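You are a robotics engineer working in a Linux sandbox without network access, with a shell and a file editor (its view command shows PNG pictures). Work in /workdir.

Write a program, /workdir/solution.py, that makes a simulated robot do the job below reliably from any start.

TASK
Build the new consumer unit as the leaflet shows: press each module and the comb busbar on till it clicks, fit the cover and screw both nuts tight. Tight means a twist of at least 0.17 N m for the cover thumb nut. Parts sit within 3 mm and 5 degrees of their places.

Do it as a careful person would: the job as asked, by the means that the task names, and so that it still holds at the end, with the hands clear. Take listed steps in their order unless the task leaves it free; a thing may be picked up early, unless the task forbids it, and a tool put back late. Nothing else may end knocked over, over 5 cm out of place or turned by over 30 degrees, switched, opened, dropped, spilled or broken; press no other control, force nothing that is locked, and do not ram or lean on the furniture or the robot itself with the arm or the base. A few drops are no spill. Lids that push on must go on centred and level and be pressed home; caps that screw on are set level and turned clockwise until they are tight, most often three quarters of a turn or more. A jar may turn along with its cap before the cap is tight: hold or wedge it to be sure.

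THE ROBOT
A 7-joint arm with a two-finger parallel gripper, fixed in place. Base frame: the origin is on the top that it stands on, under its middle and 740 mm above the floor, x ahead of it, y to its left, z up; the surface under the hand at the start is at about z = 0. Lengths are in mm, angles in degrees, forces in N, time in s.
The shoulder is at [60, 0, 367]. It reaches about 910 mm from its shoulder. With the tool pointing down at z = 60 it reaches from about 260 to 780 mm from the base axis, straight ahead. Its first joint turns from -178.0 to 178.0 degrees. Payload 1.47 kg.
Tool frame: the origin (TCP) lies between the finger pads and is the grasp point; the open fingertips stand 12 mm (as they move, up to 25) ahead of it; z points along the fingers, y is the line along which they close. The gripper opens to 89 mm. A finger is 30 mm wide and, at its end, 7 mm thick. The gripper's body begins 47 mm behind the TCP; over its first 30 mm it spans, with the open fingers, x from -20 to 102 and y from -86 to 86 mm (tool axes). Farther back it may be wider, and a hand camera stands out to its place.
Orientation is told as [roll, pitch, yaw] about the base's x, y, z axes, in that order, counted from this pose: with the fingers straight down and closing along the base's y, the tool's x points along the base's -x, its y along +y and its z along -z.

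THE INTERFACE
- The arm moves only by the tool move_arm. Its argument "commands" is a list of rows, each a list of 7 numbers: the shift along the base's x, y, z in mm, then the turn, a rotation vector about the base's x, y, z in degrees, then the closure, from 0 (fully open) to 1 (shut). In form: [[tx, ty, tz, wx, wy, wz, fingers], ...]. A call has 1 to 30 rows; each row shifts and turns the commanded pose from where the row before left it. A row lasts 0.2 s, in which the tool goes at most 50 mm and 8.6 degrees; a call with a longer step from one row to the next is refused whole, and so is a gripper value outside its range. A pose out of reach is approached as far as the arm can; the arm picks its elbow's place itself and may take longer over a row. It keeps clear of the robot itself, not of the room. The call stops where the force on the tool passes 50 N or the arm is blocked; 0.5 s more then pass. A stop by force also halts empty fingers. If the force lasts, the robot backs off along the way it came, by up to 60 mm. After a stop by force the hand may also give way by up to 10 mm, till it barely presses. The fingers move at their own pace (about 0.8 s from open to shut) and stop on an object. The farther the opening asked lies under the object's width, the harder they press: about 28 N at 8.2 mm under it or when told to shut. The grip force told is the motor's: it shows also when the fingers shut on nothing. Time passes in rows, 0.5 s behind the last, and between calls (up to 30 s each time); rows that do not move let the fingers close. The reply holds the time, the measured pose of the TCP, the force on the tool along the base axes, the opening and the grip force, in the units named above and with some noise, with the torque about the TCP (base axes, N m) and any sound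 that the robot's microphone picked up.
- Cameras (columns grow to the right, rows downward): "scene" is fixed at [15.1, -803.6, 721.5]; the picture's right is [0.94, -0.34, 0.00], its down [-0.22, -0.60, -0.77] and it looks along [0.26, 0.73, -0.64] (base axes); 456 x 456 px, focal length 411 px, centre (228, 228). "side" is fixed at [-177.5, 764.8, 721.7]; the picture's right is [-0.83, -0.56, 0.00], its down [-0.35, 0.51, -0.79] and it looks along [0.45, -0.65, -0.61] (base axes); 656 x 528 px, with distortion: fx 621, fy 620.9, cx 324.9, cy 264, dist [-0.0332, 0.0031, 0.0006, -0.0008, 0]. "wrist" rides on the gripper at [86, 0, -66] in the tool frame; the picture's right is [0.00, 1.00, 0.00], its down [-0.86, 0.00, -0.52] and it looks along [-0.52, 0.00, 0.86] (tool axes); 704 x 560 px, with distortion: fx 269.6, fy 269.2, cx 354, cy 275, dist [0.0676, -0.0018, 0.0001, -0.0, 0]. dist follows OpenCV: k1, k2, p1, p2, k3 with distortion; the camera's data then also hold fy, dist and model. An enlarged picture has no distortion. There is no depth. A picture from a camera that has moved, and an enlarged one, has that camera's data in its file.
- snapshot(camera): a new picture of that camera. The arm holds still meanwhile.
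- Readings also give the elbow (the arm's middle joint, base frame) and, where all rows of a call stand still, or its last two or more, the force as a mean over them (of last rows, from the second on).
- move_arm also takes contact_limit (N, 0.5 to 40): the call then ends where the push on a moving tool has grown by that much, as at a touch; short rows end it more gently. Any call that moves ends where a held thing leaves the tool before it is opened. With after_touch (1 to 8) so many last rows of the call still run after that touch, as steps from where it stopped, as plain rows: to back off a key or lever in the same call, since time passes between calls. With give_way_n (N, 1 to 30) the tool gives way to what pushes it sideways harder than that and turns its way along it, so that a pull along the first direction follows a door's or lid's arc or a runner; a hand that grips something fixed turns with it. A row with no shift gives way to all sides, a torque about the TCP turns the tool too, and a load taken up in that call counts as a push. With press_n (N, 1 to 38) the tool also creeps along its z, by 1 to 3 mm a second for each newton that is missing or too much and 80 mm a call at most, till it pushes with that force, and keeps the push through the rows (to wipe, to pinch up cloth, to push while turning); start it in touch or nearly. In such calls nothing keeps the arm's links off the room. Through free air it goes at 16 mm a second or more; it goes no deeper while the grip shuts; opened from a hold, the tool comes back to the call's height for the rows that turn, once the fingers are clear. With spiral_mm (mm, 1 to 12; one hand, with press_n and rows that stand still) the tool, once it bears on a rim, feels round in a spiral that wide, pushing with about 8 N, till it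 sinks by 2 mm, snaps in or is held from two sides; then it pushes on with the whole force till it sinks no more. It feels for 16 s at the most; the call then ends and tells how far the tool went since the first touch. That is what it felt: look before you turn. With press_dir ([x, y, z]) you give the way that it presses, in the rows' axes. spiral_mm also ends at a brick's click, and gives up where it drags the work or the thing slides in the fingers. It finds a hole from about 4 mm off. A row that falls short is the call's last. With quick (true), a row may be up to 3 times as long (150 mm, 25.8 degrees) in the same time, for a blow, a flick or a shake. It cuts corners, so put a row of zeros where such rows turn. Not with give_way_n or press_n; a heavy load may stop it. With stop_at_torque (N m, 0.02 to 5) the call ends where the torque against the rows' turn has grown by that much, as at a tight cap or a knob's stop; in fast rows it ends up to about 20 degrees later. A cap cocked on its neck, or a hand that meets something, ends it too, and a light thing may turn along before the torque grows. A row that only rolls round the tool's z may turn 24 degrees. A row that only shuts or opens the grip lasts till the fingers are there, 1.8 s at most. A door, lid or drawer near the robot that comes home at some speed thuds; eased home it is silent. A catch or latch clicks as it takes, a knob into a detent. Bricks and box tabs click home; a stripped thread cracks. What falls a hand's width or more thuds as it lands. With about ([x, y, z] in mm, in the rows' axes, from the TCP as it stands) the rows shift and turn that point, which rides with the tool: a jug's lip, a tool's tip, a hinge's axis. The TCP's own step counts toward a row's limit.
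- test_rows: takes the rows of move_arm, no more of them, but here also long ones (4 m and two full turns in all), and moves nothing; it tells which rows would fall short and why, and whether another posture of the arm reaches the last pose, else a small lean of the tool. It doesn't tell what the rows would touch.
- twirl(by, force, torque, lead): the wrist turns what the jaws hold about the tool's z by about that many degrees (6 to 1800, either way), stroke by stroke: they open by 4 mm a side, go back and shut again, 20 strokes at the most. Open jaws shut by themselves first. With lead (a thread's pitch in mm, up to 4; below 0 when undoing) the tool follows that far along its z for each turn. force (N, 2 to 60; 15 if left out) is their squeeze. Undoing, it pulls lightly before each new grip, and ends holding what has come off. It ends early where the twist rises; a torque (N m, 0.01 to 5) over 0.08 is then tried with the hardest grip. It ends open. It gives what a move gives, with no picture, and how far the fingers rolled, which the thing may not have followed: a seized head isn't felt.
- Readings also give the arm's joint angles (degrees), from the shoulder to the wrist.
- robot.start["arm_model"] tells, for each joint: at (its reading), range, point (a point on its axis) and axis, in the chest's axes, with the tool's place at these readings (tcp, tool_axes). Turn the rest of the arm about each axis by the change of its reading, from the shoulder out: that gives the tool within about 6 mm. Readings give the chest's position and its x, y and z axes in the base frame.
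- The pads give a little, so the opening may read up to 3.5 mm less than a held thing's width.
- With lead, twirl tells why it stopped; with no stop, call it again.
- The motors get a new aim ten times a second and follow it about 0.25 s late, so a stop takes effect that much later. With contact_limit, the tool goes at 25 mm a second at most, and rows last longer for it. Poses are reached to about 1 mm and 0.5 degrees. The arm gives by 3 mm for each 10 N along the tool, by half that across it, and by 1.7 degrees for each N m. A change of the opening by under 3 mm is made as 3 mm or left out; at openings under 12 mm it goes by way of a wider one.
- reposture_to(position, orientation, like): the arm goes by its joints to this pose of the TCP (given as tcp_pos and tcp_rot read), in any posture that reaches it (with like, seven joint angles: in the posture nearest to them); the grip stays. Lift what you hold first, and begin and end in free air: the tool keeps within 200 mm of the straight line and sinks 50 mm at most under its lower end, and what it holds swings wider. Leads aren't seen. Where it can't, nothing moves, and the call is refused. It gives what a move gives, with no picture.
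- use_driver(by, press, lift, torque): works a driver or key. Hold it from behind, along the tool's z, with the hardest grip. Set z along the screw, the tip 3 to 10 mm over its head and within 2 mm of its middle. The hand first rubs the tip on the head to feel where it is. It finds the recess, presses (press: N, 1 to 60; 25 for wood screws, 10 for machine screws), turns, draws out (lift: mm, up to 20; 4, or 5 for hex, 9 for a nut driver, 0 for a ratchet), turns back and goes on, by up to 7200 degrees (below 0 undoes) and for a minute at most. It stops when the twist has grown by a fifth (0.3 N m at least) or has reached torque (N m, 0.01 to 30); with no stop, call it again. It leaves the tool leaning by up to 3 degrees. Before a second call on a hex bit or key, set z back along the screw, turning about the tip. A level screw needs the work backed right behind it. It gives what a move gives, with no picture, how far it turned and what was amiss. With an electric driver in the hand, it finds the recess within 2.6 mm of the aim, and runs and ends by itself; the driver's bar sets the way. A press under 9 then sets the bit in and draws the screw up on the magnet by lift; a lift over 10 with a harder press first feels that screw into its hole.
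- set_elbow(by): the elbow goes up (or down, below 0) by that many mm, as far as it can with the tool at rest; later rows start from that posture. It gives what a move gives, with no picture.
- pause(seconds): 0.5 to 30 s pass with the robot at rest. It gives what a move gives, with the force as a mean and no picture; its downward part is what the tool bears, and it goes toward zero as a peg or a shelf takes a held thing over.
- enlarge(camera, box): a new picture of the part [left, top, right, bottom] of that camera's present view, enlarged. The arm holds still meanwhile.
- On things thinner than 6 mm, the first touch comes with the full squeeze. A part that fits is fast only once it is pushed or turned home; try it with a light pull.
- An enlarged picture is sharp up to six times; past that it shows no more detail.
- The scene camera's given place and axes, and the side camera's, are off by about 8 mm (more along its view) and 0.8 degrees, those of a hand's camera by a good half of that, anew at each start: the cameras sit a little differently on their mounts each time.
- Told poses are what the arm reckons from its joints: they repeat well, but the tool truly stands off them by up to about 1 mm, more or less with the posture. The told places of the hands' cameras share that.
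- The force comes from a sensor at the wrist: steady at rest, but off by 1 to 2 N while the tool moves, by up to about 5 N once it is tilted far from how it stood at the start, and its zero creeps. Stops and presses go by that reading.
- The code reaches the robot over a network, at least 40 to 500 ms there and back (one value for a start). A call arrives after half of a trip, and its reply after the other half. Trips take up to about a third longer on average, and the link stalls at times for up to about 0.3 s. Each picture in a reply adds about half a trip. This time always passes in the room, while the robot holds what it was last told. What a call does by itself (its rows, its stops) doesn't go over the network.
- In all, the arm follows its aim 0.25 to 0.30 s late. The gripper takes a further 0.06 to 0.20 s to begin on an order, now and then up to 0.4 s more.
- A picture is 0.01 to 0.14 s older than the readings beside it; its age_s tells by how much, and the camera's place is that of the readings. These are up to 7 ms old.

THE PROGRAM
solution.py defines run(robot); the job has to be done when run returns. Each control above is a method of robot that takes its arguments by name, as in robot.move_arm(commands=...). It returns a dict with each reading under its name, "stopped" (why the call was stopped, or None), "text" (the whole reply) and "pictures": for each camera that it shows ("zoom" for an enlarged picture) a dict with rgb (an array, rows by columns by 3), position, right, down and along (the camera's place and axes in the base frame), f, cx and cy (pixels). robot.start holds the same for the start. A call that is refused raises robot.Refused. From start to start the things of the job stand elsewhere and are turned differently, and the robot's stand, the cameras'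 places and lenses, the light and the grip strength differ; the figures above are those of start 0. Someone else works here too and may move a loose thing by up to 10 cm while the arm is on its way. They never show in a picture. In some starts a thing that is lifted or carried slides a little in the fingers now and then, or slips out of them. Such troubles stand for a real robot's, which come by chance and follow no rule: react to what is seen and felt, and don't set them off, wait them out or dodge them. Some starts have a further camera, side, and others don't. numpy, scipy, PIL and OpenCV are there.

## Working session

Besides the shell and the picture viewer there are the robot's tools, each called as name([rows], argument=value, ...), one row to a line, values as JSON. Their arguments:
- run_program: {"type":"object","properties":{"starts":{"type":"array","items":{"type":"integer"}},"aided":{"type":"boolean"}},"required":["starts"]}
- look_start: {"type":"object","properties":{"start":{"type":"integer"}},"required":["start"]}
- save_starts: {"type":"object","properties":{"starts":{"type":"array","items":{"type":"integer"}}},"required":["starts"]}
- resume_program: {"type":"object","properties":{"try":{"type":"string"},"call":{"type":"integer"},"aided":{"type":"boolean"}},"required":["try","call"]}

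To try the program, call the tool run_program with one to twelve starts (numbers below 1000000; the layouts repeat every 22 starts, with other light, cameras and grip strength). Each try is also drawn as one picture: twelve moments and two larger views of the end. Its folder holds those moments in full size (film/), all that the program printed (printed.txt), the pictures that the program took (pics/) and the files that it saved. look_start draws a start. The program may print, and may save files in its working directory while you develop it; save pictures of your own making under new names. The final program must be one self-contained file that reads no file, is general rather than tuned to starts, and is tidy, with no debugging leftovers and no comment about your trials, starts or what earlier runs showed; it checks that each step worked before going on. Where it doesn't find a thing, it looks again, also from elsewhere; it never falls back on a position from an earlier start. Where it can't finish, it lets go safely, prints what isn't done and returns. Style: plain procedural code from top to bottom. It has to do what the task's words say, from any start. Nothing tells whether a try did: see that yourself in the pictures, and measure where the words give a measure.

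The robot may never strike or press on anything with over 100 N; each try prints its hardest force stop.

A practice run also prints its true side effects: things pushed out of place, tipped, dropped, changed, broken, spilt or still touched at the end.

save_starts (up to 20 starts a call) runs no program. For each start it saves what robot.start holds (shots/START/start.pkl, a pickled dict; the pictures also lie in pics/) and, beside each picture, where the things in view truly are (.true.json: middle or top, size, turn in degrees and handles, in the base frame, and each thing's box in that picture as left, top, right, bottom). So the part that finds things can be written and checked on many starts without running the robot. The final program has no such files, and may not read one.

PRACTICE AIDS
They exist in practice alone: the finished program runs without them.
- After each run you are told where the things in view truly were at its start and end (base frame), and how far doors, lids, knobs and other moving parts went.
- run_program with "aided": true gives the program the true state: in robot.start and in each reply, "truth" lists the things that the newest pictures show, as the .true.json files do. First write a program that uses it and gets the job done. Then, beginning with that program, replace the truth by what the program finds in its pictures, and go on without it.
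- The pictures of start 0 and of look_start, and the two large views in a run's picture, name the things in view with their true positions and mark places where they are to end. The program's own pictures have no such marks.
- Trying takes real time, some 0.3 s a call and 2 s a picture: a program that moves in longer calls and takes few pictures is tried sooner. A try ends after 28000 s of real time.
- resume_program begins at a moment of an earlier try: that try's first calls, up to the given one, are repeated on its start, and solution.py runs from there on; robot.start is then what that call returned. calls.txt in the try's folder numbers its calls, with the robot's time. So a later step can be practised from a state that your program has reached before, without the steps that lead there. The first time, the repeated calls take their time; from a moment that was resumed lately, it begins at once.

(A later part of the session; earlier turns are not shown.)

```bash
cd /workdir; cat src/a_head.py src/b_models.py
```

```text
"""Build the consumer unit: eight modules, the comb busbar, the cover and two thumb nuts.

Every part is modelled by coloured boxes and cylinders. The models are found in the hand
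camera's pictures, fitted to their edges, and used to plan grasps and clear paths.
Lengths are in mm and angles in degrees; poses are 4 x 4 matrices in the base frame.
"""
import itertools

import cv2
import numpy as np
from scipy.spatial import ConvexHull
from scipy.spatial.transform import Rotation

things = {}   # everything in the room, by name, with its pose once that is known
state = {}    # the robot's last readings and the camera's calibration


# ---------------------------------------------------------------- poses

def rot(x=0.0, y=0.0, z=0.0):
    return Rotation.from_rotvec([x, y, z], degrees=True).as_matrix()


def pose(R=np.eye(3), p=(0, 0, 0)):
    T = np.eye(4)
    T[:3, :3], T[:3, 3] = R, p
    return T


def shift(x=0.0, y=0.0, z=0.0):
    return pose(p=(x, y, z))


def turn(x=0.0, y=0.0, z=0.0):
    return pose(rot(x, y, z))


def inv(T):
    return np.linalg.inv(T)


def apply(T, points):
    return np.asarray(points, float) @ T[:3, :3].T + T[:3, 3]


def unit(v):
    return v / np.maximum(np.linalg.norm(v, axis=-1, keepdims=True), 1e-9)


def rotvec(R):
    return Rotation.from_matrix(R).as_rotvec(degrees=True)


def apart(A, B):
    """Distance and angle between two poses."""
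    return np.linalg.norm(A[:3, 3] - B[:3, 3]), np.linalg.norm(rotvec(A[:3, :3] @ B[:3, :3].T))


def heading(T):
    return np.degrees(np.arctan2(T[1, 0], T[0, 0]))


# ---------------------------------------------------------------- models

# Along the rail: each module's place, its ways and its toggle's colour.
MODULES = {'isolator': (-72, 2, 'red'), 'earth leakage breaker': (-36, 2, 'black'), 'purple breaker': (-9, 1, 'purple'),
           'blue breaker': (9, 1, 'blue'), 'orange breaker': (27, 1, 'orange'), 'yellow breaker': (45, 1, 'yellow'),
           'green breaker': (63, 1, 'green'), 'blanking module': (81, 1, None)}
NUTS = {'left nut': -113, 'right nut': 113}
PAINTS = {'wood': (128, 107, 85), 'pine': (165, 137, 102), 'groove': (70, 55, 40), 'white': (178, 177, 177), 'black': (50, 50, 52), 'slate': (76, 77, 83),
          'grey': (124, 128, 134), 'brass': (175, 145, 75), 'copper': (125, 75, 55), 'handle': (85, 108, 133),
          'red': (185, 75, 75), 'purple': (112, 82, 150), 'blue': (75, 108, 180), 'orange': (190, 112, 62),
          'yellow': (210, 195, 80), 'green': (68, 122, 82)}
PAINT = {name: i for i, name in enumerate(PAINTS)}
RGB = np.array(list(PAINTS.values()), float)


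def box(x, y, z, paint, round_=False):
    """One row of a shape. A range is (from, to), or one number for plus and minus that."""
    x, y, z = (sorted(r) if np.ndim(r) else (-r, r) for r in (x, y, z))
    return np.array([x[0], y[0], z[0], x[1], y[1], z[1], PAINT[paint], round_], float)


def disc(x, y, radius, z, paint):
    return box((x - radius, x + radius), (y - radius, y + radius), z, paint, True)


def module_shape(ways, colour):
    half = 9 * ways - 0.2
    body = 'white' if colour else 'grey'
    rows = [box(half, 43, (5, 45.9), body), box(half, (-43, -18.2), (0, 5), body), box(half, (18.2, 43), (0, 5), body),
            box(half, 22.5, (45.9, 65.8), body)]
    if colour:
        rows += [box(half - 2.3, (-15.2, -4.8), (65.8, 74.1), colour), box(half - 0.6, (12, 21), (65.8, 66.1), colour),
                 box(half - 1.6, (-22.8, -22.5), (52.2, 63.3), colour)]
        for x in 18 * np.arange(ways) - 9 * (ways - 1):
            rows += [box((x - 4.4, x + 4.4), (-36.5, -33.3), (45.9, 46), 'black'), disc(x, 33, 4, (45.9, 46), 'grey'),
                     box((x - 4.5, x + 4.5), (-43.2, -43), (2, 7), 'black')]
    return np.array(rows)


def unit_shape():
    rows = [box(154, 94, (0, 18), 'wood'), box(130, 73.9, (18, 25.8), 'white'), box(91, 17.5, (25.8, 33.5), 'white')]
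    rows += [box((x - 5.5, x + 5.5), 2.5, (33.5, 33.6), 'slate') for x in np.arange(-81, 82, 18)]
    for s, colour in ((-1, 'blue'), (1, 'green')):
        rows += [box(126.4, (67 * s, 70.3 * s), (25.8, 37), 'white'), box((123 * s, 126.4 * s), 70.3, (25.8, 37), 'white'),
                 box((90.8 * s, 97.7 * s), 15.8, (25.8, 51), 'slate'),
                 disc(113 * s, 0, 7, (25.8, 88.8), 'white'), disc(113 * s, 0, 3, (88.8, 103), 'white'),
                 box((13 * s, 87 * s), (53.8, 62.3), (25.8, 33.5), colour),
                 box((15.2 * s, 84.9 * s), (56, 61), (33.5, 40.3), 'brass'),
                 disc(143 * s, 83, 7.2, (18, 18.4), 'white'), disc(143 * s, -83, 7.2, (18, 18.4), 'white')]
    return np.array(rows)


def cover_shape():
    rows = [box(85.5, (38.1, 53.8), (66.6, 81.2), 'handle')]
    for s in (-1, 1):
        rows += [box(129.4, (23.2 * s, 73.4 * s), (63, 66.6), 'white'), box((91 * s, 129.4 * s), 23.2, (63, 66.6), 'white'),
                 box(129.4, (71 * s, 73.4 * s), (0, 63), 'white'), box((127 * s, 129.4 * s), 71, (0, 63), 'white'),
                 disc(113 * s, 0, 3.9, (66.8, 67), 'black')]
    edges = [-90, -54, -18, 0, 18, 36, 54, 72, 90]
    paints = ['red', 'black', 'purple', 'blue', 'orange', 'yellow', 'green', 'grey']
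    rows += [box((a + 1.45, b - 1.45), (-44.4, -31), (67.2, 67.5), p) for a, b, p in zip(edges, edges[1:], paints)]
    return np.array(rows)


def busbar_shape():
    rows = [box(52.8, 5.75, (8.3, 12.7), 'slate'), box(7.8, (-15.6, 3.9), (8.3, 22.3), 'slate')]
    return np.array(rows + [box((x - 3, x + 3), 0.55, (0, 8.3), 'copper') for x in np.arange(-45, 46, 18)])


def nut_shape():
    return np.array([disc(0, 0, 12.5, (7.6, 20.2), 'black'), disc(0, 0, 8.2, (0, 7.6), 'brass')])

def fingertip(gap):
    """How far the fingertips stand ahead of the TCP."""
    return np.sqrt(55 ** 2 - (gap / 2 - 8.9) ** 2) - 30


def hand_shape(gap):
    """The gripper in its tool frame; the last two rows are the camera and its strut."""
    finger = [(15, (0, 7.5), (-40, 0)), (9, (7, 13), (-40, -8)), (14.5, (0, 20), (-56, -37)),
              (7.5, (12, 36), (-72, -50)), (7.5, (20, 42), (-100, -66))]
    rows = [box(x, s * (gap / 2 + np.array(y)), fingertip(gap) + np.array(z), 'black') for x, y, z in finger for s in (-1, 1)]
    return np.array(rows + [box((-24, 31), 52, (-80, -46), 'white'), box(38, 52, (-185, -80), 'white'),
                            box((-56, -30), 17, (-120, -82), 'black'), box((70, 106), 14, (-100, -63), 'black'),
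                            box((37, 80), 6, (-125, -88), 'black')])


def bounds(shape):
    return np.array([shape[:, :3].min(0), shape[:, 3:6].max(0)])


def corners(shape):
    return np.vstack([shape[:, list(columns)] for columns in itertools.product((0, 3), (1, 4), (2, 5))])


def middle(thing):
    return apply(thing['pose'], bounds(thing['shape']).mean(0))


def solid_rows(shape):
    return shape[(shape[:, 3:6] - shape[:, :3]).min(1) > 0.6]


def resting_poses(shape):
    """The poses in which a shape lies still on a level top, its middle over the origin; the steadiest first."""
    solid = solid_rows(shape)
    points = corners(solid)
    weight = np.average((solid[:, :3] + solid[:, 3:6]) / 2, 0, np.prod(solid[:, 3:6] - solid[:, :3], 1))
    rests = []
    for normal in np.unique(ConvexHull(points).equations[:, :3].round(6) + 0.0, axis=0):
        R = Rotation.align_vectors([[0, 0, -1]], [normal])[0].as_matrix()
        around = (points - weight) @ R.T
        height = -around[:, 2].min()
        margin = -ConvexHull(around[around[:, 2] < 0.01 - height, :2]).equations[:, 2].max()
        if margin > 0.1 * height:
            centre = R @ bounds(shape).mean(0)
            rests.append((margin / height, pose(R, (-centre[0], -centre[1], height - (R @ weight)[2]))))
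    return [T for _, T in sorted(rests, key=lambda rest: -rest[0])]


def make_thing(name, shape, paint, rests=None, solid=None):
    return {'name': name, 'shape': shape, 'paint': PAINT[paint], 'pose': None,
            'solid': solid_rows(shape) if solid is None else solid, 'rests': rests or resting_poses(shape)}


def make_parts():
    """The things to look for, by name. Modules may also stand in a slotted stand, the busbar in a grooved block."""
    raised = shift(z=8)
    sheet = np.array([box(210, (0, 306), (-3, 0), 'white')])
    prop = np.array([box(210, y, z, 'white') for y, z in (((0, 306), (-40, 0)), ((20, 250), (-100, 0)), ((50, 190), (-170, 0)))])
    block = np.array([box(60, (2 * s, 25 * s), (0, 16), 'pine') for s in (-1, 1)] + [box(60, 2, (0, 15.8), 'groove')])
    parts = [make_thing('unit', unit_shape(), 'white', [shift()]),
             make_thing('leaflet', sheet, 'white', [shift(y=-78, z=2) @ turn(x=59.2)], prop),
             make_thing('cover', cover_shape(), 'white', [shift()])]
    for name, (_, ways, colour) in MODULES.items():
        shape = module_shape(ways, colour)
        parts.append(make_thing(name, shape, 'white' if colour else 'grey', [raised] + resting_poses(shape)))
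    parts.append(make_thing('busbar', busbar_shape(), 'slate', [raised] + resting_poses(busbar_shape())))
    for name in NUTS:
        parts.append(make_thing(name, nut_shape(), 'black', [shift(), shift(z=20.2) @ turn(x=180), shift(y=10, z=12.5) @ turn(x=90)]))
    parts.append(make_thing('block', block, 'pine', [shift()]))
    return {part['name']: part for part in parts}


def add_fixture(name, rows, T=np.eye(4)):
    things[name] = {'name': name, 'shape': np.array(rows), 'solid': np.array(rows), 'pose': T}


def clearance(shape, poses, things, limit=40.0):
    """The least gap between a shape and the things, for each pose of the shape; limit where it is wider."""
    poses = np.reshape(poses, (-1, 4, 4))
    gaps = np.full(len(poses), limit)
    half = (shape[:, 3:6] - shape[:, :3]) / 2
    centres = np.einsum('pij,nj->pni', poses[:, :3, :3], shape[:, :3] + half) + poses[:, None, :3, 3]
    for thing in things:
        R, solid = thing['pose'][:3, :3], thing['solid']
        local, (low, high) = (centres - thing['pose'][:3, 3]) @ R, bounds(solid)
        p, n = np.nonzero(np.linalg.norm(local - local.clip(low, high), axis=2) - np.linalg.norm(half, axis=1) < gaps[:, None])
        size = (solid[:, 3:6] - solid[:, :3]) / 2
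        between = local[p, n][:, None] - solid[:, :3] - size
        rough = np.linalg.norm(np.maximum(np.abs(between) - size, 0), axis=2) - np.linalg.norm(half[n], axis=1)[:, None]
        k, m = np.nonzero(rough < gaps[p, None])
        if len(k):
            own = poses[:, :3, :3].transpose(0, 2, 1) @ R
            crossed = unit(np.cross(own[:, :, None], np.eye(3)) + 1e-6).reshape(-1, 9, 3)
            axes = np.concatenate([own, np.broadcast_to(np.eye(3), own.shape), crossed], 1)
            spans, axes = np.abs(axes @ own.transpose(0, 2, 1))[p[k]], axes[p[k]]
            gap = (np.abs(axes @ between[k, m, :, None]) - np.abs(axes) @ size[m, :, None] - spans @ half[n[k], :, None])
            np.minimum.at(gaps, p[k], gap.max(1)[:, 0])
    return gaps
```

```bash
cd /workdir; cat src/c_vision.py src/d_detect.py
```

```text
# ---------------------------------------------------------------- pictures and edge fitting

def cast(shape, origin, rays):
    """Where rays first meet a shape: distance (inf for a miss) and row."""
    rays = np.where(np.abs(rays) < 1e-9, 1e-9, rays)[:, None]
    a, b = (shape[:, :3] - origin) / rays, (shape[:, 3:6] - origin) / rays
    near, far = np.minimum(a, b), np.maximum(a, b)
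    for i in np.flatnonzero(shape[:, 7]):
        centre, radius = (shape[i, :2] + shape[i, 3:5]) / 2 - origin[:2], (shape[i, 3] - shape[i, 0]) / 2
        flat = rays[:, 0, :2]
        square = (flat ** 2).sum(1)
        middle = flat @ centre / square
        spread = middle ** 2 - (centre @ centre - radius ** 2) / square
        root = np.sqrt(np.abs(spread)) * np.sign(spread)
        near[:, i, :2], far[:, i, :2] = (middle - root)[:, None], (middle + root)[:, None]
    near, far = near.max(2), far.min(2)
    near[(near >= far) | (near < 0)] = np.inf
    return near.min(1), near.argmin(1)


def trace(things, origin, rays):
    """Distance, paint and index of the first thing on each ray; wood and -1 where there is none."""
    depth, paint, owner = np.full(len(rays), np.inf), np.zeros(len(rays), int), np.full(len(rays), -1)
    for k, thing in enumerate(things):
        shape, T = thing['shape'], thing['pose']
        low, high = shape[:, :3].min(0), shape[:, 3:6].max(0)
        centre = apply(T, (low + high) / 2) - origin
        close = np.flatnonzero(centre @ centre - (rays @ centre) ** 2 < ((high - low) ** 2).sum() / 4)
        if len(close):
            d, row = cast(shape, apply(inv(T), origin), rays[close] @ T[:3, :3])
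            hit = d < depth[close]
            depth[close[hit]], paint[close[hit]], owner[close[hit]] = d[hit], shape[row[hit], 6], k
    return depth, paint, owner


def project(K, camera, points):
    local = (points - camera[:3, 3]) @ camera[:3, :3]
    return local[..., :2] / np.maximum(local[..., 2:], 1e-3) * K[[0, 1], [0, 1]] + K[:2, 2]


def outline(shape, eye, step):
    """Points along a shape's edges with their directions and rows; eye sets the cylinders' flanks."""
    points, tangents, rows = [], [], []

    def line(a, b, row):
        length = np.linalg.norm(b - a)
        if length > 1.5:
            n = int(np.clip(length / step, 2, 30))
            points.append(a + (b - a) * ((np.arange(n) + 0.8) / (n + 0.6))[:, None])
            tangents.append(np.tile((b - a) / length, (n, 1)))
            rows.append(np.full(n, row))

    for row, entry in enumerate(shape):
        ends = entry[:6].reshape(2, 3)
        faces = [(0, 1) if size > 0.5 else (1,) for size in ends[1] - ends[0]]
        if entry[7]:
            centre, radius = ends.mean(0)[:2], (ends[1, 0] - ends[0, 0]) / 2
            angles = np.linspace(0, 2 * np.pi, max(10, int(6 * radius / step)), endpoint=False)
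            c, s = np.cos(angles), np.sin(angles)
            for z in ends[faces[2], 2]:
                points.append(np.c_[centre[0] + radius * c, centre[1] + radius * s, 0 * c + z])
                tangents.append(np.c_[-s, c, 0 * c])
                rows.append(np.full(len(c), row))
            away = eye[:2] - centre
            if np.linalg.norm(away) > radius:
                for sign in (-1, 1):
                    angle = np.arctan2(away[1], away[0]) + sign * np.arccos(radius / np.linalg.norm(away))
                    flank = centre + radius * np.array([np.cos(angle), np.sin(angle)])
                    line(np.r_[flank, ends[0, 2]], np.r_[flank, ends[1, 2]], row)
            continue
        for axis in range(3):
            for corner in itertools.product(*[(0,) if k == axis else faces[k] for k in range(3)]):
                a = ends[corner, [0, 1, 2]]
                b = a.copy()
                b[axis] = ends[1, axis]
                line(a, b, row)
    return np.vstack(points), np.vstack(tangents), np.concatenate(rows)


def visible_edges(view, camera, shape, T, others, step):
    """The model's edge points that show in a view, with the change of colour expected across each."""
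    eye = camera[:3, 3]
    local, tangent, rows = outline(shape, apply(inv(T), eye), step)
    points, tangent = apply(T, local), tangent @ T[:3, :3].T
    uv = project(view['K'], camera, points)
    height, width = view['image'].shape[:2]
    across = np.cross(unit(points - eye), tangent)
    keep = ((uv > 4).all(1) & (uv < (width - 5, height - 5)).all(1) & (np.linalg.norm(across, axis=1) > 0.25))
    local, points, tangent, rows, across = local[keep], points[keep], tangent[keep], rows[keep], unit(across[keep])
    distance = np.linalg.norm(points - eye, axis=1)
    aside = np.maximum(0.3, 0.8 * distance / view['K'][0, 0])[:, None] * across
    things = [{'shape': shape, 'pose': T}] + others
    (d0, p0, o0), (d1, p1, o1) = (trace(things, eye, unit(points + s * aside - eye)) for s in (-1, 1))
    slack = 1 + 6 * np.linalg.norm(aside, axis=1)
    keep = (p0 != p1) & (np.abs(np.minimum(d0, d1) - distance) < slack) & (np.where(d0 < d1, o0, o1) == 0)
    change = RGB[p1] - RGB[p0]
    change = unit(change - 0.75 * change.mean(1, keepdims=True))
    return local[keep], tangent[keep] @ T[:3, :3], change[keep], rows[keep]


def match_edges(view, camera, T, edges, reach):
    """Search across each edge point for the expected change of colour, up to reach mm either way.

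    Gives each point's pixel normal, the offset found along it in pixels, and that find's strength.
    """
    K, (local, tangent, change) = view['K'], edges[:3]
    points = apply(T, local)
    uv = project(K, camera, points)
    along = unit(project(K, camera, points + 0.1 * tangent @ T[:3, :3].T) - uv)
    normal = np.c_[-along[:, 1], along[:, 0]]
    pixel = np.linalg.norm(points - camera[:3, 3], axis=1) / K[0, 0]
    stride = np.maximum(0.5, reach / pixel / 10)
    offsets = stride[:, None] * np.arange(-12, 13)
    profile = 0
    for slide in (-1.5, 0, 1.5):
        at = ((uv + slide * along)[:, None] + offsets[..., None] * normal[:, None]).astype(np.float32)
        colours = cv2.remap(view['image'], at[..., 0], at[..., 1], cv2.INTER_LINEAR, borderMode=cv2.BORDER_REPLICATE)
        profile = profile + (colours * change[:, None]).sum(2) / 3
    slope = profile[:, 3:-1] - profile[:, 1:-3] + 0.5 * (profile[:, 4:] - profile[:, :-4])
    best = 1 + np.argmax((slope * np.exp(-0.5 * (np.arange(-10, 11) / 8) ** 2))[:, 1:-1], 1)
    every = np.arange(len(best))
    for _ in range(2):
        best = np.clip(best + np.argmax([slope[every, best + k] for k in (-1, 0, 1)], 0) - 1, 1, 19)
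    a, b, c = (slope[every, best + k] for k in (-1, 0, 1))
    fraction = np.clip(0.5 * (a - c) / np.minimum(a - 2 * b + c, -1e-6), -1, 1)
    return normal, (best - 10 + fraction) * stride, np.where((b >= a) & (b >= c), b, 0), pixel

def camera_of(view):
    return view['told'] @ state['mount']


def fit(thing, views, others, slack, reaches, axes=np.eye(3), mount_slack=(1e-4, 1e-4)):
    """Move a thing onto its edges in the views. Gives its pose, the share of edges found, and the camera's mount.

    slack: how far it may shift along and turn about the given axes. mount_slack frees the camera's mount as well.
    """
    shape, start, centre = thing['shape'], thing['pose'], middle(thing)
    step = max(2.0, np.ptp(bounds(shape), axis=0).max() / 50)
    prior = np.diag(np.r_[slack, np.repeat(mount_slack, 3), np.full(3 * len(views), 0.3)] ** -2.0)
    x, edges = np.zeros(len(prior)), {}
    for n, reach in enumerate(list(reaches) + [reaches[-1]]):
        T = pose(rot(*axes @ x[3:6]), centre + axes @ x[:3]) @ shift(*-centre) @ start
        mount = state['mount'] @ pose(rot(*x[9:12]), x[6:9])
        H, g, found = prior.copy(), -prior @ x, [np.zeros(1)]
        for i, view in enumerate(views):
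            camera = shift(*x[12 + 3 * i:15 + 3 * i]) @ view['told'] @ mount
            if n % 3 == 0:
                edges[i] = visible_edges(view, camera, shape, T, others + view['hand'], step)
            if not len(edges[i][0]):
                continue
            normal, offset, strength, pixel = match_edges(view, camera, T, edges[i], reach)
            points = apply(T, edges[i][0])
            local = apply(inv(camera), points)
            seen = np.c_[normal, -(normal * local[:, :2]).sum(1) / local[:, 2]] / unit(local)[:, 2:]
            across = seen @ camera[:3, :3].T
            J = np.zeros((len(points), len(x)))
            J[:, :3], J[:, 3:6] = across @ axes, np.radians(np.cross(points - centre, across)) @ axes
            J[:, 6:9], J[:, 9:12], J[:, 12 + 3 * i:15 + 3 * i] = -seen, -np.radians(np.cross(local, seen)), -across
            error, noise = offset * pixel, 0.4 + 0.5 * pixel
            weight = np.clip((strength - 3) / 20, 0, 1) / (1 + (error / (0.3 * (reach + pixel))) ** 2) / noise ** 2
            H += J.T @ (J * weight[:, None])
            g += J.T @ (weight * error)
            found.append((strength > 5) & (np.abs(error) < noise))
        x += np.linalg.solve(H, g)
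    return T, np.concatenate(found).mean(), mount


# ---------------------------------------------------------------- finding things

def tone(rgb):
    """Red against blue, green against both, and lightness, as logarithms."""
    return np.log(rgb + 8) @ np.array([[1, -0.5, 1 / 3], [0, 1, 1 / 3], [-1, -0.5, 1 / 3]], np.float32)


def likeness(view, paint):
    """How well each pixel of a view suits a paint, from 0 to 1. Shade may darken a paint more than light brightens it."""
    if paint not in view['likeness']:
        wanted, wooden = tone(RGB[paint]), paint <= PAINT['groove']
        vivid = 0 if wooden else np.hypot(*wanted[:2])
        spread = (0.11, 0.04, 0.5 if paint == PAINT['wood'] else 0.25) if wooden else (0.075 + 0.25 * vivid, 0.035 + 0.14 * vivid, 0.33)
        off = (tone(view['image'] * np.float32(200 / state['white'])) - np.float32(wanted)) / np.float32(spread)
        off[..., 2] = np.maximum(off[..., 2], off[..., 2] * (0.2 if paint == PAINT['black'] else 0.65))
        value = (1 + (off ** 2).sum(2) / 6) ** -3
        view['likeness'][paint] = value if wooden else value * (1 - likeness(view, PAINT['wood']))
    return view['likeness'][paint]


def free_pixels(view, things):
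    """1 where a view shows none of the things, else 0."""
    mask, camera = np.ones(view['image'].shape[:2], np.float32), camera_of(view)
    for thing in things + view['hand']:
        for row in thing['shape']:
            points = apply(thing['pose'], corners(row[None]))
            depth = (points - camera[:3, 3]) @ camera[:3, 2]
            if depth.max() > 10:
                uv = project(view['K'], camera, points + np.maximum(10 - depth, 0)[:, None] * camera[:3, 2])
                cv2.fillConvexPoly(mask, cv2.convexHull(uv.round().astype(np.int32)), 0)
    return mask


def top_view(thing, rest):
    """A resting thing as seen from above: patches (paint, area, sample points) and a ring of points around it."""
    points = apply(rest, corners(thing['shape']))
    step = max(1.5, np.ptp(points, axis=0).max() / 70)
    x, y = np.meshgrid(*[np.arange(points[:, k].min() - 7 * step, points[:, k].max() + 7 * step, step) for k in (0, 1)])
    eye = np.array([0, 0, 1e5])
    rays = unit(np.c_[x.ravel(), y.ravel(), 0 * x.ravel()] - eye)
    depth, paint, owner = trace([{'shape': thing['shape'], 'pose': rest}], eye, rays)
    random, patches = np.random.default_rng(0), []
    for p in np.unique(paint[owner == 0]):
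        cells = np.flatnonzero(cv2.erode(((owner == 0) & (paint == p)).reshape(x.shape).astype(np.uint8), np.ones((2, 2))))
        if len(cells) > 3 and (p == thing['paint'] or p not in (PAINT['grey'], PAINT['brass'], PAINT['copper'])):
            some = random.permutation(cells)[:int(1.2 * len(cells) ** 0.5)]
            patches.append((p, len(cells) * step ** 2, eye + depth[some, None] * rays[some]))
    away = cv2.distanceTransform((owner != 0).reshape(x.shape).astype(np.uint8), cv2.DIST_L2, 3)
    ring = random.permutation(np.flatnonzero((away > 2.5) & (away < 5)))[:36]
    return patches, np.c_[x.ravel()[ring], y.ravel()[ring], np.full(len(ring), max(points[:, 2].min(), 0))]


def bench_margin(points):
    """How far inside the bench's outline points lie."""
    return -(points[..., :2] @ state['bench'][:, :2].T + state['bench'][:, 2]).max(-1)


def find_bench(chart):
    """The outline of the widest stretch of wood on a map, as the equations of its sides."""
    wood = cv2.morphologyEx((layer(chart, PAINT['wood'], 0)[0] > 0.4).astype(np.uint8), cv2.MORPH_OPEN, np.ones((3, 3)))
    _, labels, sizes, _ = cv2.connectedComponentsWithStats(cv2.morphologyEx(wood, cv2.MORPH_CLOSE, np.ones((7, 7))))
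    return ConvexHull(chart['grid'][labels == 1 + sizes[1:, cv2.CC_STAT_AREA].argmax()]).equations


def make_map(views, known, centre, radius, cell):
    """A square of the bench, with each view's pixels that the known things leave free."""
    ticks = np.arange(-radius, radius, cell)
    grid = np.stack(np.meshgrid(centre[0] + ticks, centre[1] + ticks), 2).astype(np.float32)
    return {'views': views, 'free': [free_pixels(view, known) for view in views], 'grid': grid, 'cell': cell,
            'bench': bench_margin(grid) > 15, 'layers': {}}


def layer(chart, paint, z):
    """The mean and the least likeness to a paint, over the views, of the map's points at height z."""
    key = (paint, 4 * round(z / 4))
    if key not in chart['layers']:
        grid, cell = chart['grid'], chart['cell']
        total, count, least = 0.15, 0.5, np.ones(grid.shape[:2], np.float32)
        for view, free in zip(chart['views'], chart['free']):
            camera = inv(camera_of(view))
            warp = view['K'] @ np.c_[cell * camera[:3, :2], apply(camera, [*grid[0, 0], key[1]])]
            value, shown = (cv2.warpPerspective(image, warp, grid.shape[:2], flags=cv2.INTER_LINEAR | cv2.WARP_INVERSE_MAP)
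                            for image in (likeness(view, paint), free))
            total, count, least = total + value * shown, count + shown, np.minimum(least, value + 1 - shown)
        chart['layers'][key] = total / count, np.where(count > 1, least, 0.4)
    return chart['layers'][key]


def guesses(thing, rest, chart):
    """The likeliest poses of a thing in one resting pose, with their scores."""
    patches, ring = top_view(thing, rest)
    cell, size, radius = chart['cell'], len(chart['grid']), np.linalg.norm(ring[:, :2], axis=1).max()
    paint, area, body = max(patches, key=lambda patch: patch[1])
    rough = cv2.blur(layer(chart, paint, np.median(body[:, 2]))[0], (int(1.6 * radius / cell) | 1,) * 2)
    stride = max(1, round(radius / 20 / cell))
    v, u = np.nonzero(((rough > 0.4 * area / (1.6 * radius) ** 2) & chart['bench'])[::stride, ::stride])
    if not len(u):
        return []
    at, yaws = (v * size + u) * stride, np.arange(0, 360, 7.5)
    cos, sin = np.cos(np.radians(yaws))[:, None], np.sin(np.radians(yaws))[:, None]

    def mean(points, paint, kind):
        offsets = [np.round((x * sin + y * cos) / cell) * size + np.round((x * cos - y * sin) / cell) for x, y, _ in points]
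        return sum(layer(chart, paint, z)[kind].take(at + offset.astype(int), mode='clip')
                   for offset, z in zip(offsets, points[:, 2])) / len(points)

    scores = area ** 0.35 * np.log(1.03 - mean(ring, paint, 1))
    for p, extent, points in patches:
        common = 0.08 if np.hypot(*tone(RGB[p])[:2]) > 0.4 else 0.3
        scores += extent ** 0.35 * np.log((0.03 + mean(points, p, 0)) / common)
    places, found = chart['grid'].reshape(-1, 2)[at], []
    for _ in range(4):
        k, i = np.unravel_index(scores.argmax(), scores.shape)
        found.append((scores[k, i], shift(*places[i]) @ turn(z=yaws[k]) @ rest))
        alike = np.cos(np.radians(yaws - yaws[k])) > (-2 if thing['shape'][:, 7].all() else 0.5)
        scores[np.ix_(alike, np.linalg.norm(places - places[i], axis=1) < 0.6 * radius)] = -np.inf
    return found


def agreement(thing, views, others):
    """How well the views' colours suit a thing at its pose, from 0 to 1; small paints count for much."""
    sums, counts = np.zeros(len(RGB)), np.zeros(len(RGB))
    for view in views:
        camera, K = camera_of(view), view['K']
        uv = project(K, camera, apply(thing['pose'], corners(thing['shape'])))
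        low, high = (np.clip(end, 0, np.array(view['image'].shape[1::-1]) - 1) for end in (uv.min(0), uv.max(0)))
        u, v = (a.ravel().round().astype(int) for a in np.meshgrid(*np.linspace(low, high, 45).T))
        rays = unit(np.c_[u, v, np.ones(len(u))] @ inv(K).T) @ camera[:3, :3].T
        _, paint, owner = trace([thing] + others + view['hand'], camera[:3, 3], rays)
        for p in np.unique(paint[owner == 0]):
            cells = (owner == 0) & (paint == p)
            sums[p] += likeness(view, p)[v[cells], u[cells]].sum()
            counts[p] += cells.sum()
    counts[PAINT['copper']] = 0
    weights = counts ** 0.35 * (counts > 0.004 * counts.sum())
    return np.exp(weights @ np.log(0.03 + sums / np.maximum(counts, 1)) / weights.sum()) if counts.any() else 0.0


def best_views(thing, views, count=3):
    """The views that show a thing largest and most of it."""
    def worth(view):
        camera, size = camera_of(view), np.array(view['image'].shape[1::-1])
        uv = project(view['K'], camera, apply(thing['pose'], corners(thing['shape'])))
        return ((uv > 0) & (uv < size * (1, 0.9))).all(1).mean() * view['K'][0, 0] / np.linalg.norm(camera[:3, 3] - middle(thing))
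    return sorted(views, key=worth, reverse=True)[:count]


def judge(thing, T, views, others, reach):
    """Fit a thing that rests about at T. Gives its pose and how sure that is, from 0 to 1."""
    trial = dict(thing, pose=T)
    views = best_views(trial, views)
    trial['pose'], edges, _ = fit(trial, views, others, (reach, reach, 1, 0.3, 0.3, 6), reach * np.array([1, 0.8, 0.6, 0.4, 0.3]))
    colours = agreement(trial, views, others)
    state['last'] = (round(float(edges), 2), round(float(colours), 2))
    return trial['pose'], np.sqrt(edges * colours)


def search(thing, chart, others, rests):
    """A thing's likeliest poses on a map, each with how sure it is; the surest first."""
    reach, judged = max(2 * chart['cell'], np.ptp(bounds(thing['shape']), axis=0).max() / 14), []
    for rest in rests:
        found = [(score, T) for score, T in guesses(thing, rest, chart) if score > -3 and clearance(thing['solid'], T, others)[0] > -8]
        judged += [judge(thing, T, chart['views'], others, reach) + (round(float(score), 1), state['last']) for score, T in found]
    return sorted(judged, key=lambda result: -result[1])
```

```bash
cd /workdir; cat src/e_plan.py
```

```text
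# ---------------------------------------------------------------- the arm and its paths

JOINT_POINTS = np.array([[60, 0, 367], [60, 0, 367], [60, 0, 660], [112.5, 0, 660],
                         [35, 0, 1002.5], [35, 0, 1002.5], [-41, 0, 1099.5]])
JOINT_LIMITS = np.array([[-171, -112, -171, 1, -173, -91, -169], [171, 114, 171, 177, 173, 174, 169]])
TOOL_AT_ZERO = pose(rot(z=180), (-41, 0, 1249.3))
CAMERA_ON_TOOL = pose(rot(z=90) @ rot(x=-31.13), (86.41, 0, -66.13))
DOWN = turn(y=180)
TRAVEL_HEIGHT = 120


def arm(joints):
    """Tool poses, joint points and joint axes for rows of joint angles."""
    T, points, axes = np.tile(np.eye(4), (len(joints), 1, 1)), [], []
    for i, point in enumerate(JOINT_POINTS):
        axis = np.eye(3)[2 - i % 2]
        points.append(T[:, :3, :3] @ point + T[:, :3, 3])
        axes.append(T[:, :3, :3] @ axis)
        T[:, :3, :3] = T[:, :3, :3] @ Rotation.from_rotvec(joints[:, i, None] * axis, degrees=True).as_matrix()
        T[:, :3, 3] = points[-1] - T[:, :3, :3] @ point
    return T @ TOOL_AT_ZERO, np.stack(points, 1), np.stack(axes, 1)


def solve(tools, seeds):
    """Joint angles that reach the tool poses, from the seeds on, and what each posture costs; inf if it fails."""
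    joints, ease = np.array(seeds, float), np.array([1, 1, 0.05, 1, 1, 1, 1])
    for _ in range(35):
        T, points, axes = arm(joints)
        twist = Rotation.from_matrix(tools[:, :3, :3] @ T[:, :3, :3].transpose(0, 2, 1)).as_rotvec()
        error = np.c_[tools[:, :3, 3] - T[:, :3, 3], 200 * twist]
        J = np.concatenate([np.cross(axes, T[:, None, :3, 3] - points), 200 * axes], 2) * ease[:, None]
        step = np.degrees(J @ np.linalg.solve(J.transpose(0, 2, 1) @ J + 50 * np.eye(6), error[..., None]))[..., 0] * ease
        joints += step * np.minimum(1, 25 / np.abs(step).max(1, keepdims=True).clip(1e-9))
        joints[:, :6], joints[:, 6] = joints[:, :6].clip(*JOINT_LIMITS[:, :6]), (joints[:, 6] + 180) % 360 - 180
    margin = np.minimum(joints - JOINT_LIMITS[0], JOINT_LIMITS[1] - joints)
    cost = (joints[:, 4] / 110) ** 2 + np.exp(-margin / 8).sum(1) + np.exp(-np.abs(joints[:, 5]) / 10)
    return joints, np.where((np.linalg.norm(error, axis=1) < 0.5) & (margin[:, 6] >= 0), cost, np.inf)


def postures(tools):
    """The best elbow-up posture for each tool pose, and its cost."""
    wrist = tools[:, :3, 3] - 240 * tools[:, :3, 2] - JOINT_POINTS[0]
    facing = np.degrees(np.arctan2(wrist[:, 1], wrist[:, 0]))[:, None] * np.eye(7)[0]
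    wrists = np.array([[0, 5, 0, 115, 0, 60, 0], [0, 5, 0, 115, 140, -60, 0], [0, 5, 0, 115, -140, -60, 0]])
    joints, cost = solve(np.tile(tools, (3, 1, 1)), (facing + wrists[:, None]).reshape(-1, 7))
    best = cost.reshape(3, -1).argmin(0) * len(tools) + np.arange(len(tools))
    return joints[best], cost[best]


def lowest(shape, poses):
    return (poses[..., 2, :3] @ corners(shape).T).min(-1) + poses[..., 2, 3]


def obstacles(*skipped):
    return [thing for thing in things.values() if thing['pose'] is not None and not any(thing is other for other in skipped)]


def links_clear(joints):
    """Whether the forearm and the wrist keep off everything in these postures."""
    points = arm(joints)[1]
    along = [points[:, a] + f * (points[:, b] - points[:, a]) for a, b, f in ((3, 4, 0), (3, 4, 0.35), (3, 4, 0.7), (5, 6, 0), (5, 6, 0.7))]
    poses = np.array([shift(*point) for point in np.vstack(along)])
    return (clearance(box(45, 45, 45, 'white')[None], poses, obstacles(things['column'])).reshape(5, -1) > 12).all(0) & (points[:, 5, 2] > 90)


def route(start, goal, gap, part=None):
    """Postures that lead from one posture to another, above the bench's things and around the tall ones."""
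    bodies = [(hand_shape(gap), np.eye(4))] + ([(part['solid'], part['in_hand'])] if part else [])

    def gaps(joints):
        tools = arm(joints)[0]
        heights = np.min([lowest(shape, tools @ T) for shape, T in bodies], 0) - TRAVEL_HEIGHT + 35
        return np.min([heights] + [clearance(shape, tools @ T, obstacles(part)) for shape, T in bodies], 0)

    def clear(a, b):
        joints = np.linspace(a, b, int(np.abs((b - a) * (1, 1, 1, 1, 0.6, 0.6, 0.4)).max() / 2.5) + 2)
        grown = np.minimum(*[max(end, 0) - 3 + 0.1 * np.abs(joints - q).max(1) for end, q in zip(ends, (start, goal))])
        return (gaps(joints) > np.minimum(20, grown)).all() and links_clear(joints).all()

    ends, random = gaps(np.array([start, goal])), np.random.default_rng(0)
    if clear(start, goal):
        return [goal]
    for spread in np.linspace(0.2, 2.5, 150):
        nudge = spread * (random.normal(size=7) * (8, 8, 0, 8, 8, 12, 20) + (0, -12, 0, 0, 0, 0, 0))
        for shares in ([0.5], [0.1, 0.9]):
            path = [start] + [(start + share * (goal - start) + nudge).clip(*JOINT_LIMITS) for share in shares] + [goal]
            if all(clear(a, b) for a, b in zip(path, path[1:])):
                return path[1:]
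    return None


# ---------------------------------------------------------------- grips and carries

def make_grips(part, zones, sideways):
    """The ways to grip a part. A zone is the box between the pads and the axis along which they close.

    Each grip has the tool's pose in the part's frame, the width gripped, and a cost that falls with the area held.
    """
    tools, widths, costs = [], [], []
    for zone, axis, frame in zones:
        ends, across = zone[:6].reshape(2, 3), np.eye(3)[axis]
        width = np.ptp(ends[:, axis])
        patch = np.array(list(itertools.product(*[[0] if k == axis else np.linspace(-0.46, 0.46, 12) for k in range(3)])))
        patch = apply(frame, ends.mean(0) + patch * np.ptp(ends, axis=0))
        first = np.array([0, 0, -1.0] if axis < 2 else [1.0, 0, 0])
        base = frame @ pose(np.c_[np.cross(across, first), across, first], ends.mean(0))
        for flip, lean, depth, aside in itertools.product((0, 180), range(0, 360, 15), (-4, -1, 2, 5, 8, 12, 17), sideways):
            T = base @ turn(z=flip) @ turn(y=lean) @ shift(aside, 0, depth - fingertip(width))
            on_pad = apply(inv(T), patch) - (0, 0, fingertip(width))
            held = (np.abs(on_pad[:, 0]) < 14) & (on_pad[:, 2] < -0.5) & (on_pad[:, 2] > -35)
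            area = held.mean() * np.prod(np.ptp(ends, axis=0)) / width
            if area > 45:
                off_centre = np.linalg.norm(on_pad[held, 0].mean()) / 25 + np.linalg.norm(patch[held].mean(0) - bounds(part['shape']).mean(0)) / 60
                tools.append(T), widths.append(width), costs.append(150 / area + off_centre)
    tools, widths, costs = np.array(tools), np.array(widths), np.array(costs)
    free = np.zeros(len(tools), bool)
    for width in np.unique(widths):
        some = widths == width
        free[some] = clearance(hand_shape(width + 4), tools[some], [dict(part, pose=np.eye(4))], 3.0) > 1.6
    return {'tool': tools[free], 'width': widths[free], 'cost': costs[free]}


def grip_costs(tools, widths, others):
    """What the tool poses cost for their lean and their tightness; inf where the hand doesn't fit."""
    costs = np.where(tools[:, 2, 2] < -0.2, (np.degrees(np.arccos(np.clip(-tools[:, 2, 2], -1, 1))) / 50) ** 2, np.inf)
    for width in np.unique(widths):
        some = np.flatnonzero((widths == width) & np.isfinite(costs))
        for shape in (hand_shape(width), hand_shape(width + 8)):
            some = some[lowest(shape, tools[some]) > 1.2]
        room = clearance(hand_shape(width + 8), tools[some], others, 12.0)
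        extra = np.full(len(tools), np.inf)
        extra[some] = np.where(room > 1.5, 3 / room.clip(1) + 1 / lowest(hand_shape(width), tools[some]), np.inf)
        costs[widths == width] += extra[widths == width]
    return costs


def way_out(T, joints, grip, width, part):
    """A straight or bent path from the tool pose T up to free air, clear with the part and with an open hand."""
    resting = dict(part, pose=T @ inv(grip))
    others = obstacles(part)
    outward = unit(np.r_[T[:2, 3] - JOINT_POINTS[0, :2], 0])
    inward = 0.7 * outward * np.sign(450 - np.linalg.norm(T[:2, 3] - JOINT_POINTS[0, :2]))
    rise = TRAVEL_HEIGHT - min(lowest(hand_shape(width), T), lowest(part['solid'], resting['pose']))
    up = np.array([0, 0, 1.0])
    for first, direction in ((20, up), (20, -T[:3, 2]), (20, up + inward), (5, -T[:3, 2])):
        if direction[2] < 0.4:
            continue
        corner, hover = first * up, first * up + direction / direction[2] * max(rise - first, 15)
        steps = np.vstack([np.linspace(0, corner, 3), np.linspace(corner, hover, 14)[1:]])
        tools = np.array([shift(*step) @ T for step in steps])
        load = clearance(part['solid'], tools @ inv(grip), others, 3.0)
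        gaps = [gap for gap in (width + 20, width + 13, width + 8) if gap < 88
                and clearance(hand_shape(gap), tools, others, 9.0).min() > (1.5 if gap < width + 9 else 4)
                and clearance(hand_shape(gap), tools, [resting], 3.0).min() > 1 and lowest(hand_shape(gap), T) > 1]
        if gaps and load.min() > min(1, load[0]) - 1:
            path, cost = solve(tools, np.tile(joints, (len(tools), 1)))
            if np.isfinite(cost).all() and np.abs(np.diff(path, axis=0)).max() < 12 and links_clear(path).all():
                return {'corner': corner, 'hover': hover, 'joints': path[-1], 'gap': gaps[0], 'tool': T}
    return None


def plan_carry(part, targets, allowed=None):
    """Choose a grip and one of the target poses for a part, with the ways to take it and to set it down."""
    grips, others = part['grips'], obstacles(part)
    chosen = np.arange(len(grips['tool'])) if allowed is None else np.flatnonzero(allowed)
    costs = grips['cost'][chosen] + grip_costs(part['pose'] @ grips['tool'][chosen], grips['width'][chosen], others)
    chosen, costs = chosen[np.isfinite(costs)], costs[np.isfinite(costs)]
    if not len(chosen) or not len(targets):
        return None
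    pick_joints, extra = postures(part['pose'] @ grips['tool'][chosen])
    costs = costs + extra
    tools = (np.array([T for T, _ in targets])[:, None] @ grips['tool'][chosen]).reshape(-1, 4, 4)
    which = np.tile(np.arange(len(chosen)), len(targets))
    lean = np.where(tools[:, 2, 2] < -0.2, 1 + tools[:, 2, 2], np.inf)
    rough = (np.array([cost for _, cost in targets])[:, None] + costs).ravel()
    order = np.argsort(rough + 2 * lean)[:np.isfinite(rough + lean).sum()]
    picks = {}
    for batch in np.array_split(order[:6000], max(1, min(len(order), 6000) // 300)):
        total = rough[batch] + grip_costs(tools[batch], grips['width'][chosen[which[batch]]], others)
        batch, total = batch[np.isfinite(total)], total[np.isfinite(total)]
        if not len(batch):
            continue
        joints, extra = postures(tools[batch])
        total += extra + np.abs(joints - pick_joints[which[batch]]).max(1) / 400
        for k in np.argsort(total)[:min(40, np.isfinite(total).sum())]:
            i = which[batch[k]]
            grip, width = grips['tool'][chosen[i]], grips['width'][chosen[i]]
            if i not in picks:
                picks[i] = way_out(part['pose'] @ grip, pick_joints[i], grip, width, part)
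            place = picks[i] and way_out(tools[batch[k]], joints[k], grip, width, part)
            if place:
                return {'grip': grip, 'width': width, 'pick': picks[i], 'place': place,
                        'target': targets[batch[k] // len(chosen)][0], 'cost': total[k]}
    return None


def free_spots(part):
    """Places on the bench with room around them, within easy reach, and their costs; the best few."""
    points = np.stack(np.meshgrid(np.arange(-600, 700, 30), np.arange(-700, 700, 30), [0]), 3).reshape(-1, 3)
    reach, size = np.linalg.norm(points[:, :2] - JOINT_POINTS[0, :2], axis=1), np.ptp(bounds(part['shape']), axis=0).max() / 2
    keep = (reach > 290) & (reach < 600) & (bench_margin(points) > size + 40)
    points, reach = points[keep], reach[keep]
    room = clearance(box(1, 1, (0, 150), 'white')[None], [shift(*point) for point in points], obstacles(part), 300.0) - size
    costs = np.where(room > 15, 50 / room.clip(1, 90), np.inf) + np.abs(reach - 440) / 300 + np.linalg.norm(points - middle(part), axis=1) / 600
    spots = []
    while len(spots) < 4 and np.isfinite(costs).any():
        spots.append((points[costs.argmin()], costs.min()))
        costs[np.linalg.norm(points - spots[-1][0], axis=1) < 80] = np.inf
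    return spots


def plan_step(part, seats):
    """The carry that takes a part to its seat; failing that, one that leaves it better placed on the bench."""
    straight = part['grips']['tool'][:, 2, 2] < -np.cos(np.radians(part['lean'] + 1))
    if not part['name'].endswith(('isolator', 'breaker', 'module')) or True:
        plan = plan_carry(part, [(T, 0) for T in seats], straight & part['seating'])
    if plan:
        return dict(plan, final=True)
    spots = free_spots(part)
    for rest in sorted(part['rests'], key=lambda T: -round(T[2, 2], 2)):
        if lowest(part['shape'], rest) < 1:
            plan = plan_carry(part, [(shift(*point) @ turn(z=yaw) @ rest, cost) for point, cost in spots for yaw in range(0, 360, 30)])
            if plan:
                return dict(plan, final=False)
    return None


def viewpoints(thing, distance, count):
    """Postures that show a thing well from differing sides, in the order in which to visit them."""
    centre, tools = middle(thing), []
    for yaw, slope, far in itertools.product(range(0, 360, 30), (0, 20, 40), (1, 1.3)):
        camera = turn(z=yaw) @ turn(x=180 - slope) @ shift(z=-distance * far)
        tools.append(shift(*centre) @ camera @ inv(CAMERA_ON_TOOL))
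    tools, hand = np.array(tools), hand_shape(88)
    tools = tools[(lowest(hand, tools) > TRAVEL_HEIGHT) & (clearance(hand, tools, obstacles()) > 30)]
    joints, costs = postures(tools)
    eyes, marks = (tools @ CAMERA_ON_TOOL)[:, :3, 3], apply(thing['pose'], corners(np.r_[bounds(thing['shape']).ravel()][None]))
    marks = centre + 0.7 * (marks - centre)
    hidden = [np.mean(trace(obstacles(thing), eye, unit(marks - eye))[0] < np.linalg.norm(marks - eye, axis=1) - 25) for eye in eyes]
    rays = unit(eyes - centre)
    costs += 4 * np.array(hidden) + np.linalg.norm(eyes - centre, axis=1) / distance + 2 * (1 - rays[:, 2]) + np.where(links_clear(joints), 0, np.inf)
    chosen, last = [], state['joints']
    while len(chosen) < count and np.isfinite(costs).any():
        k = np.argmin(costs + np.abs(joints - last).max(1) / 300)
        chosen.append(joints[k])
        last = joints[k]
        costs += 2 * np.exp(-(np.linalg.norm(rays - rays[k], axis=1) / 0.4) ** 2) + 0.7 * np.exp(-((joints[:, 6] - last[6]) / 50) ** 2)
    return chosen
```

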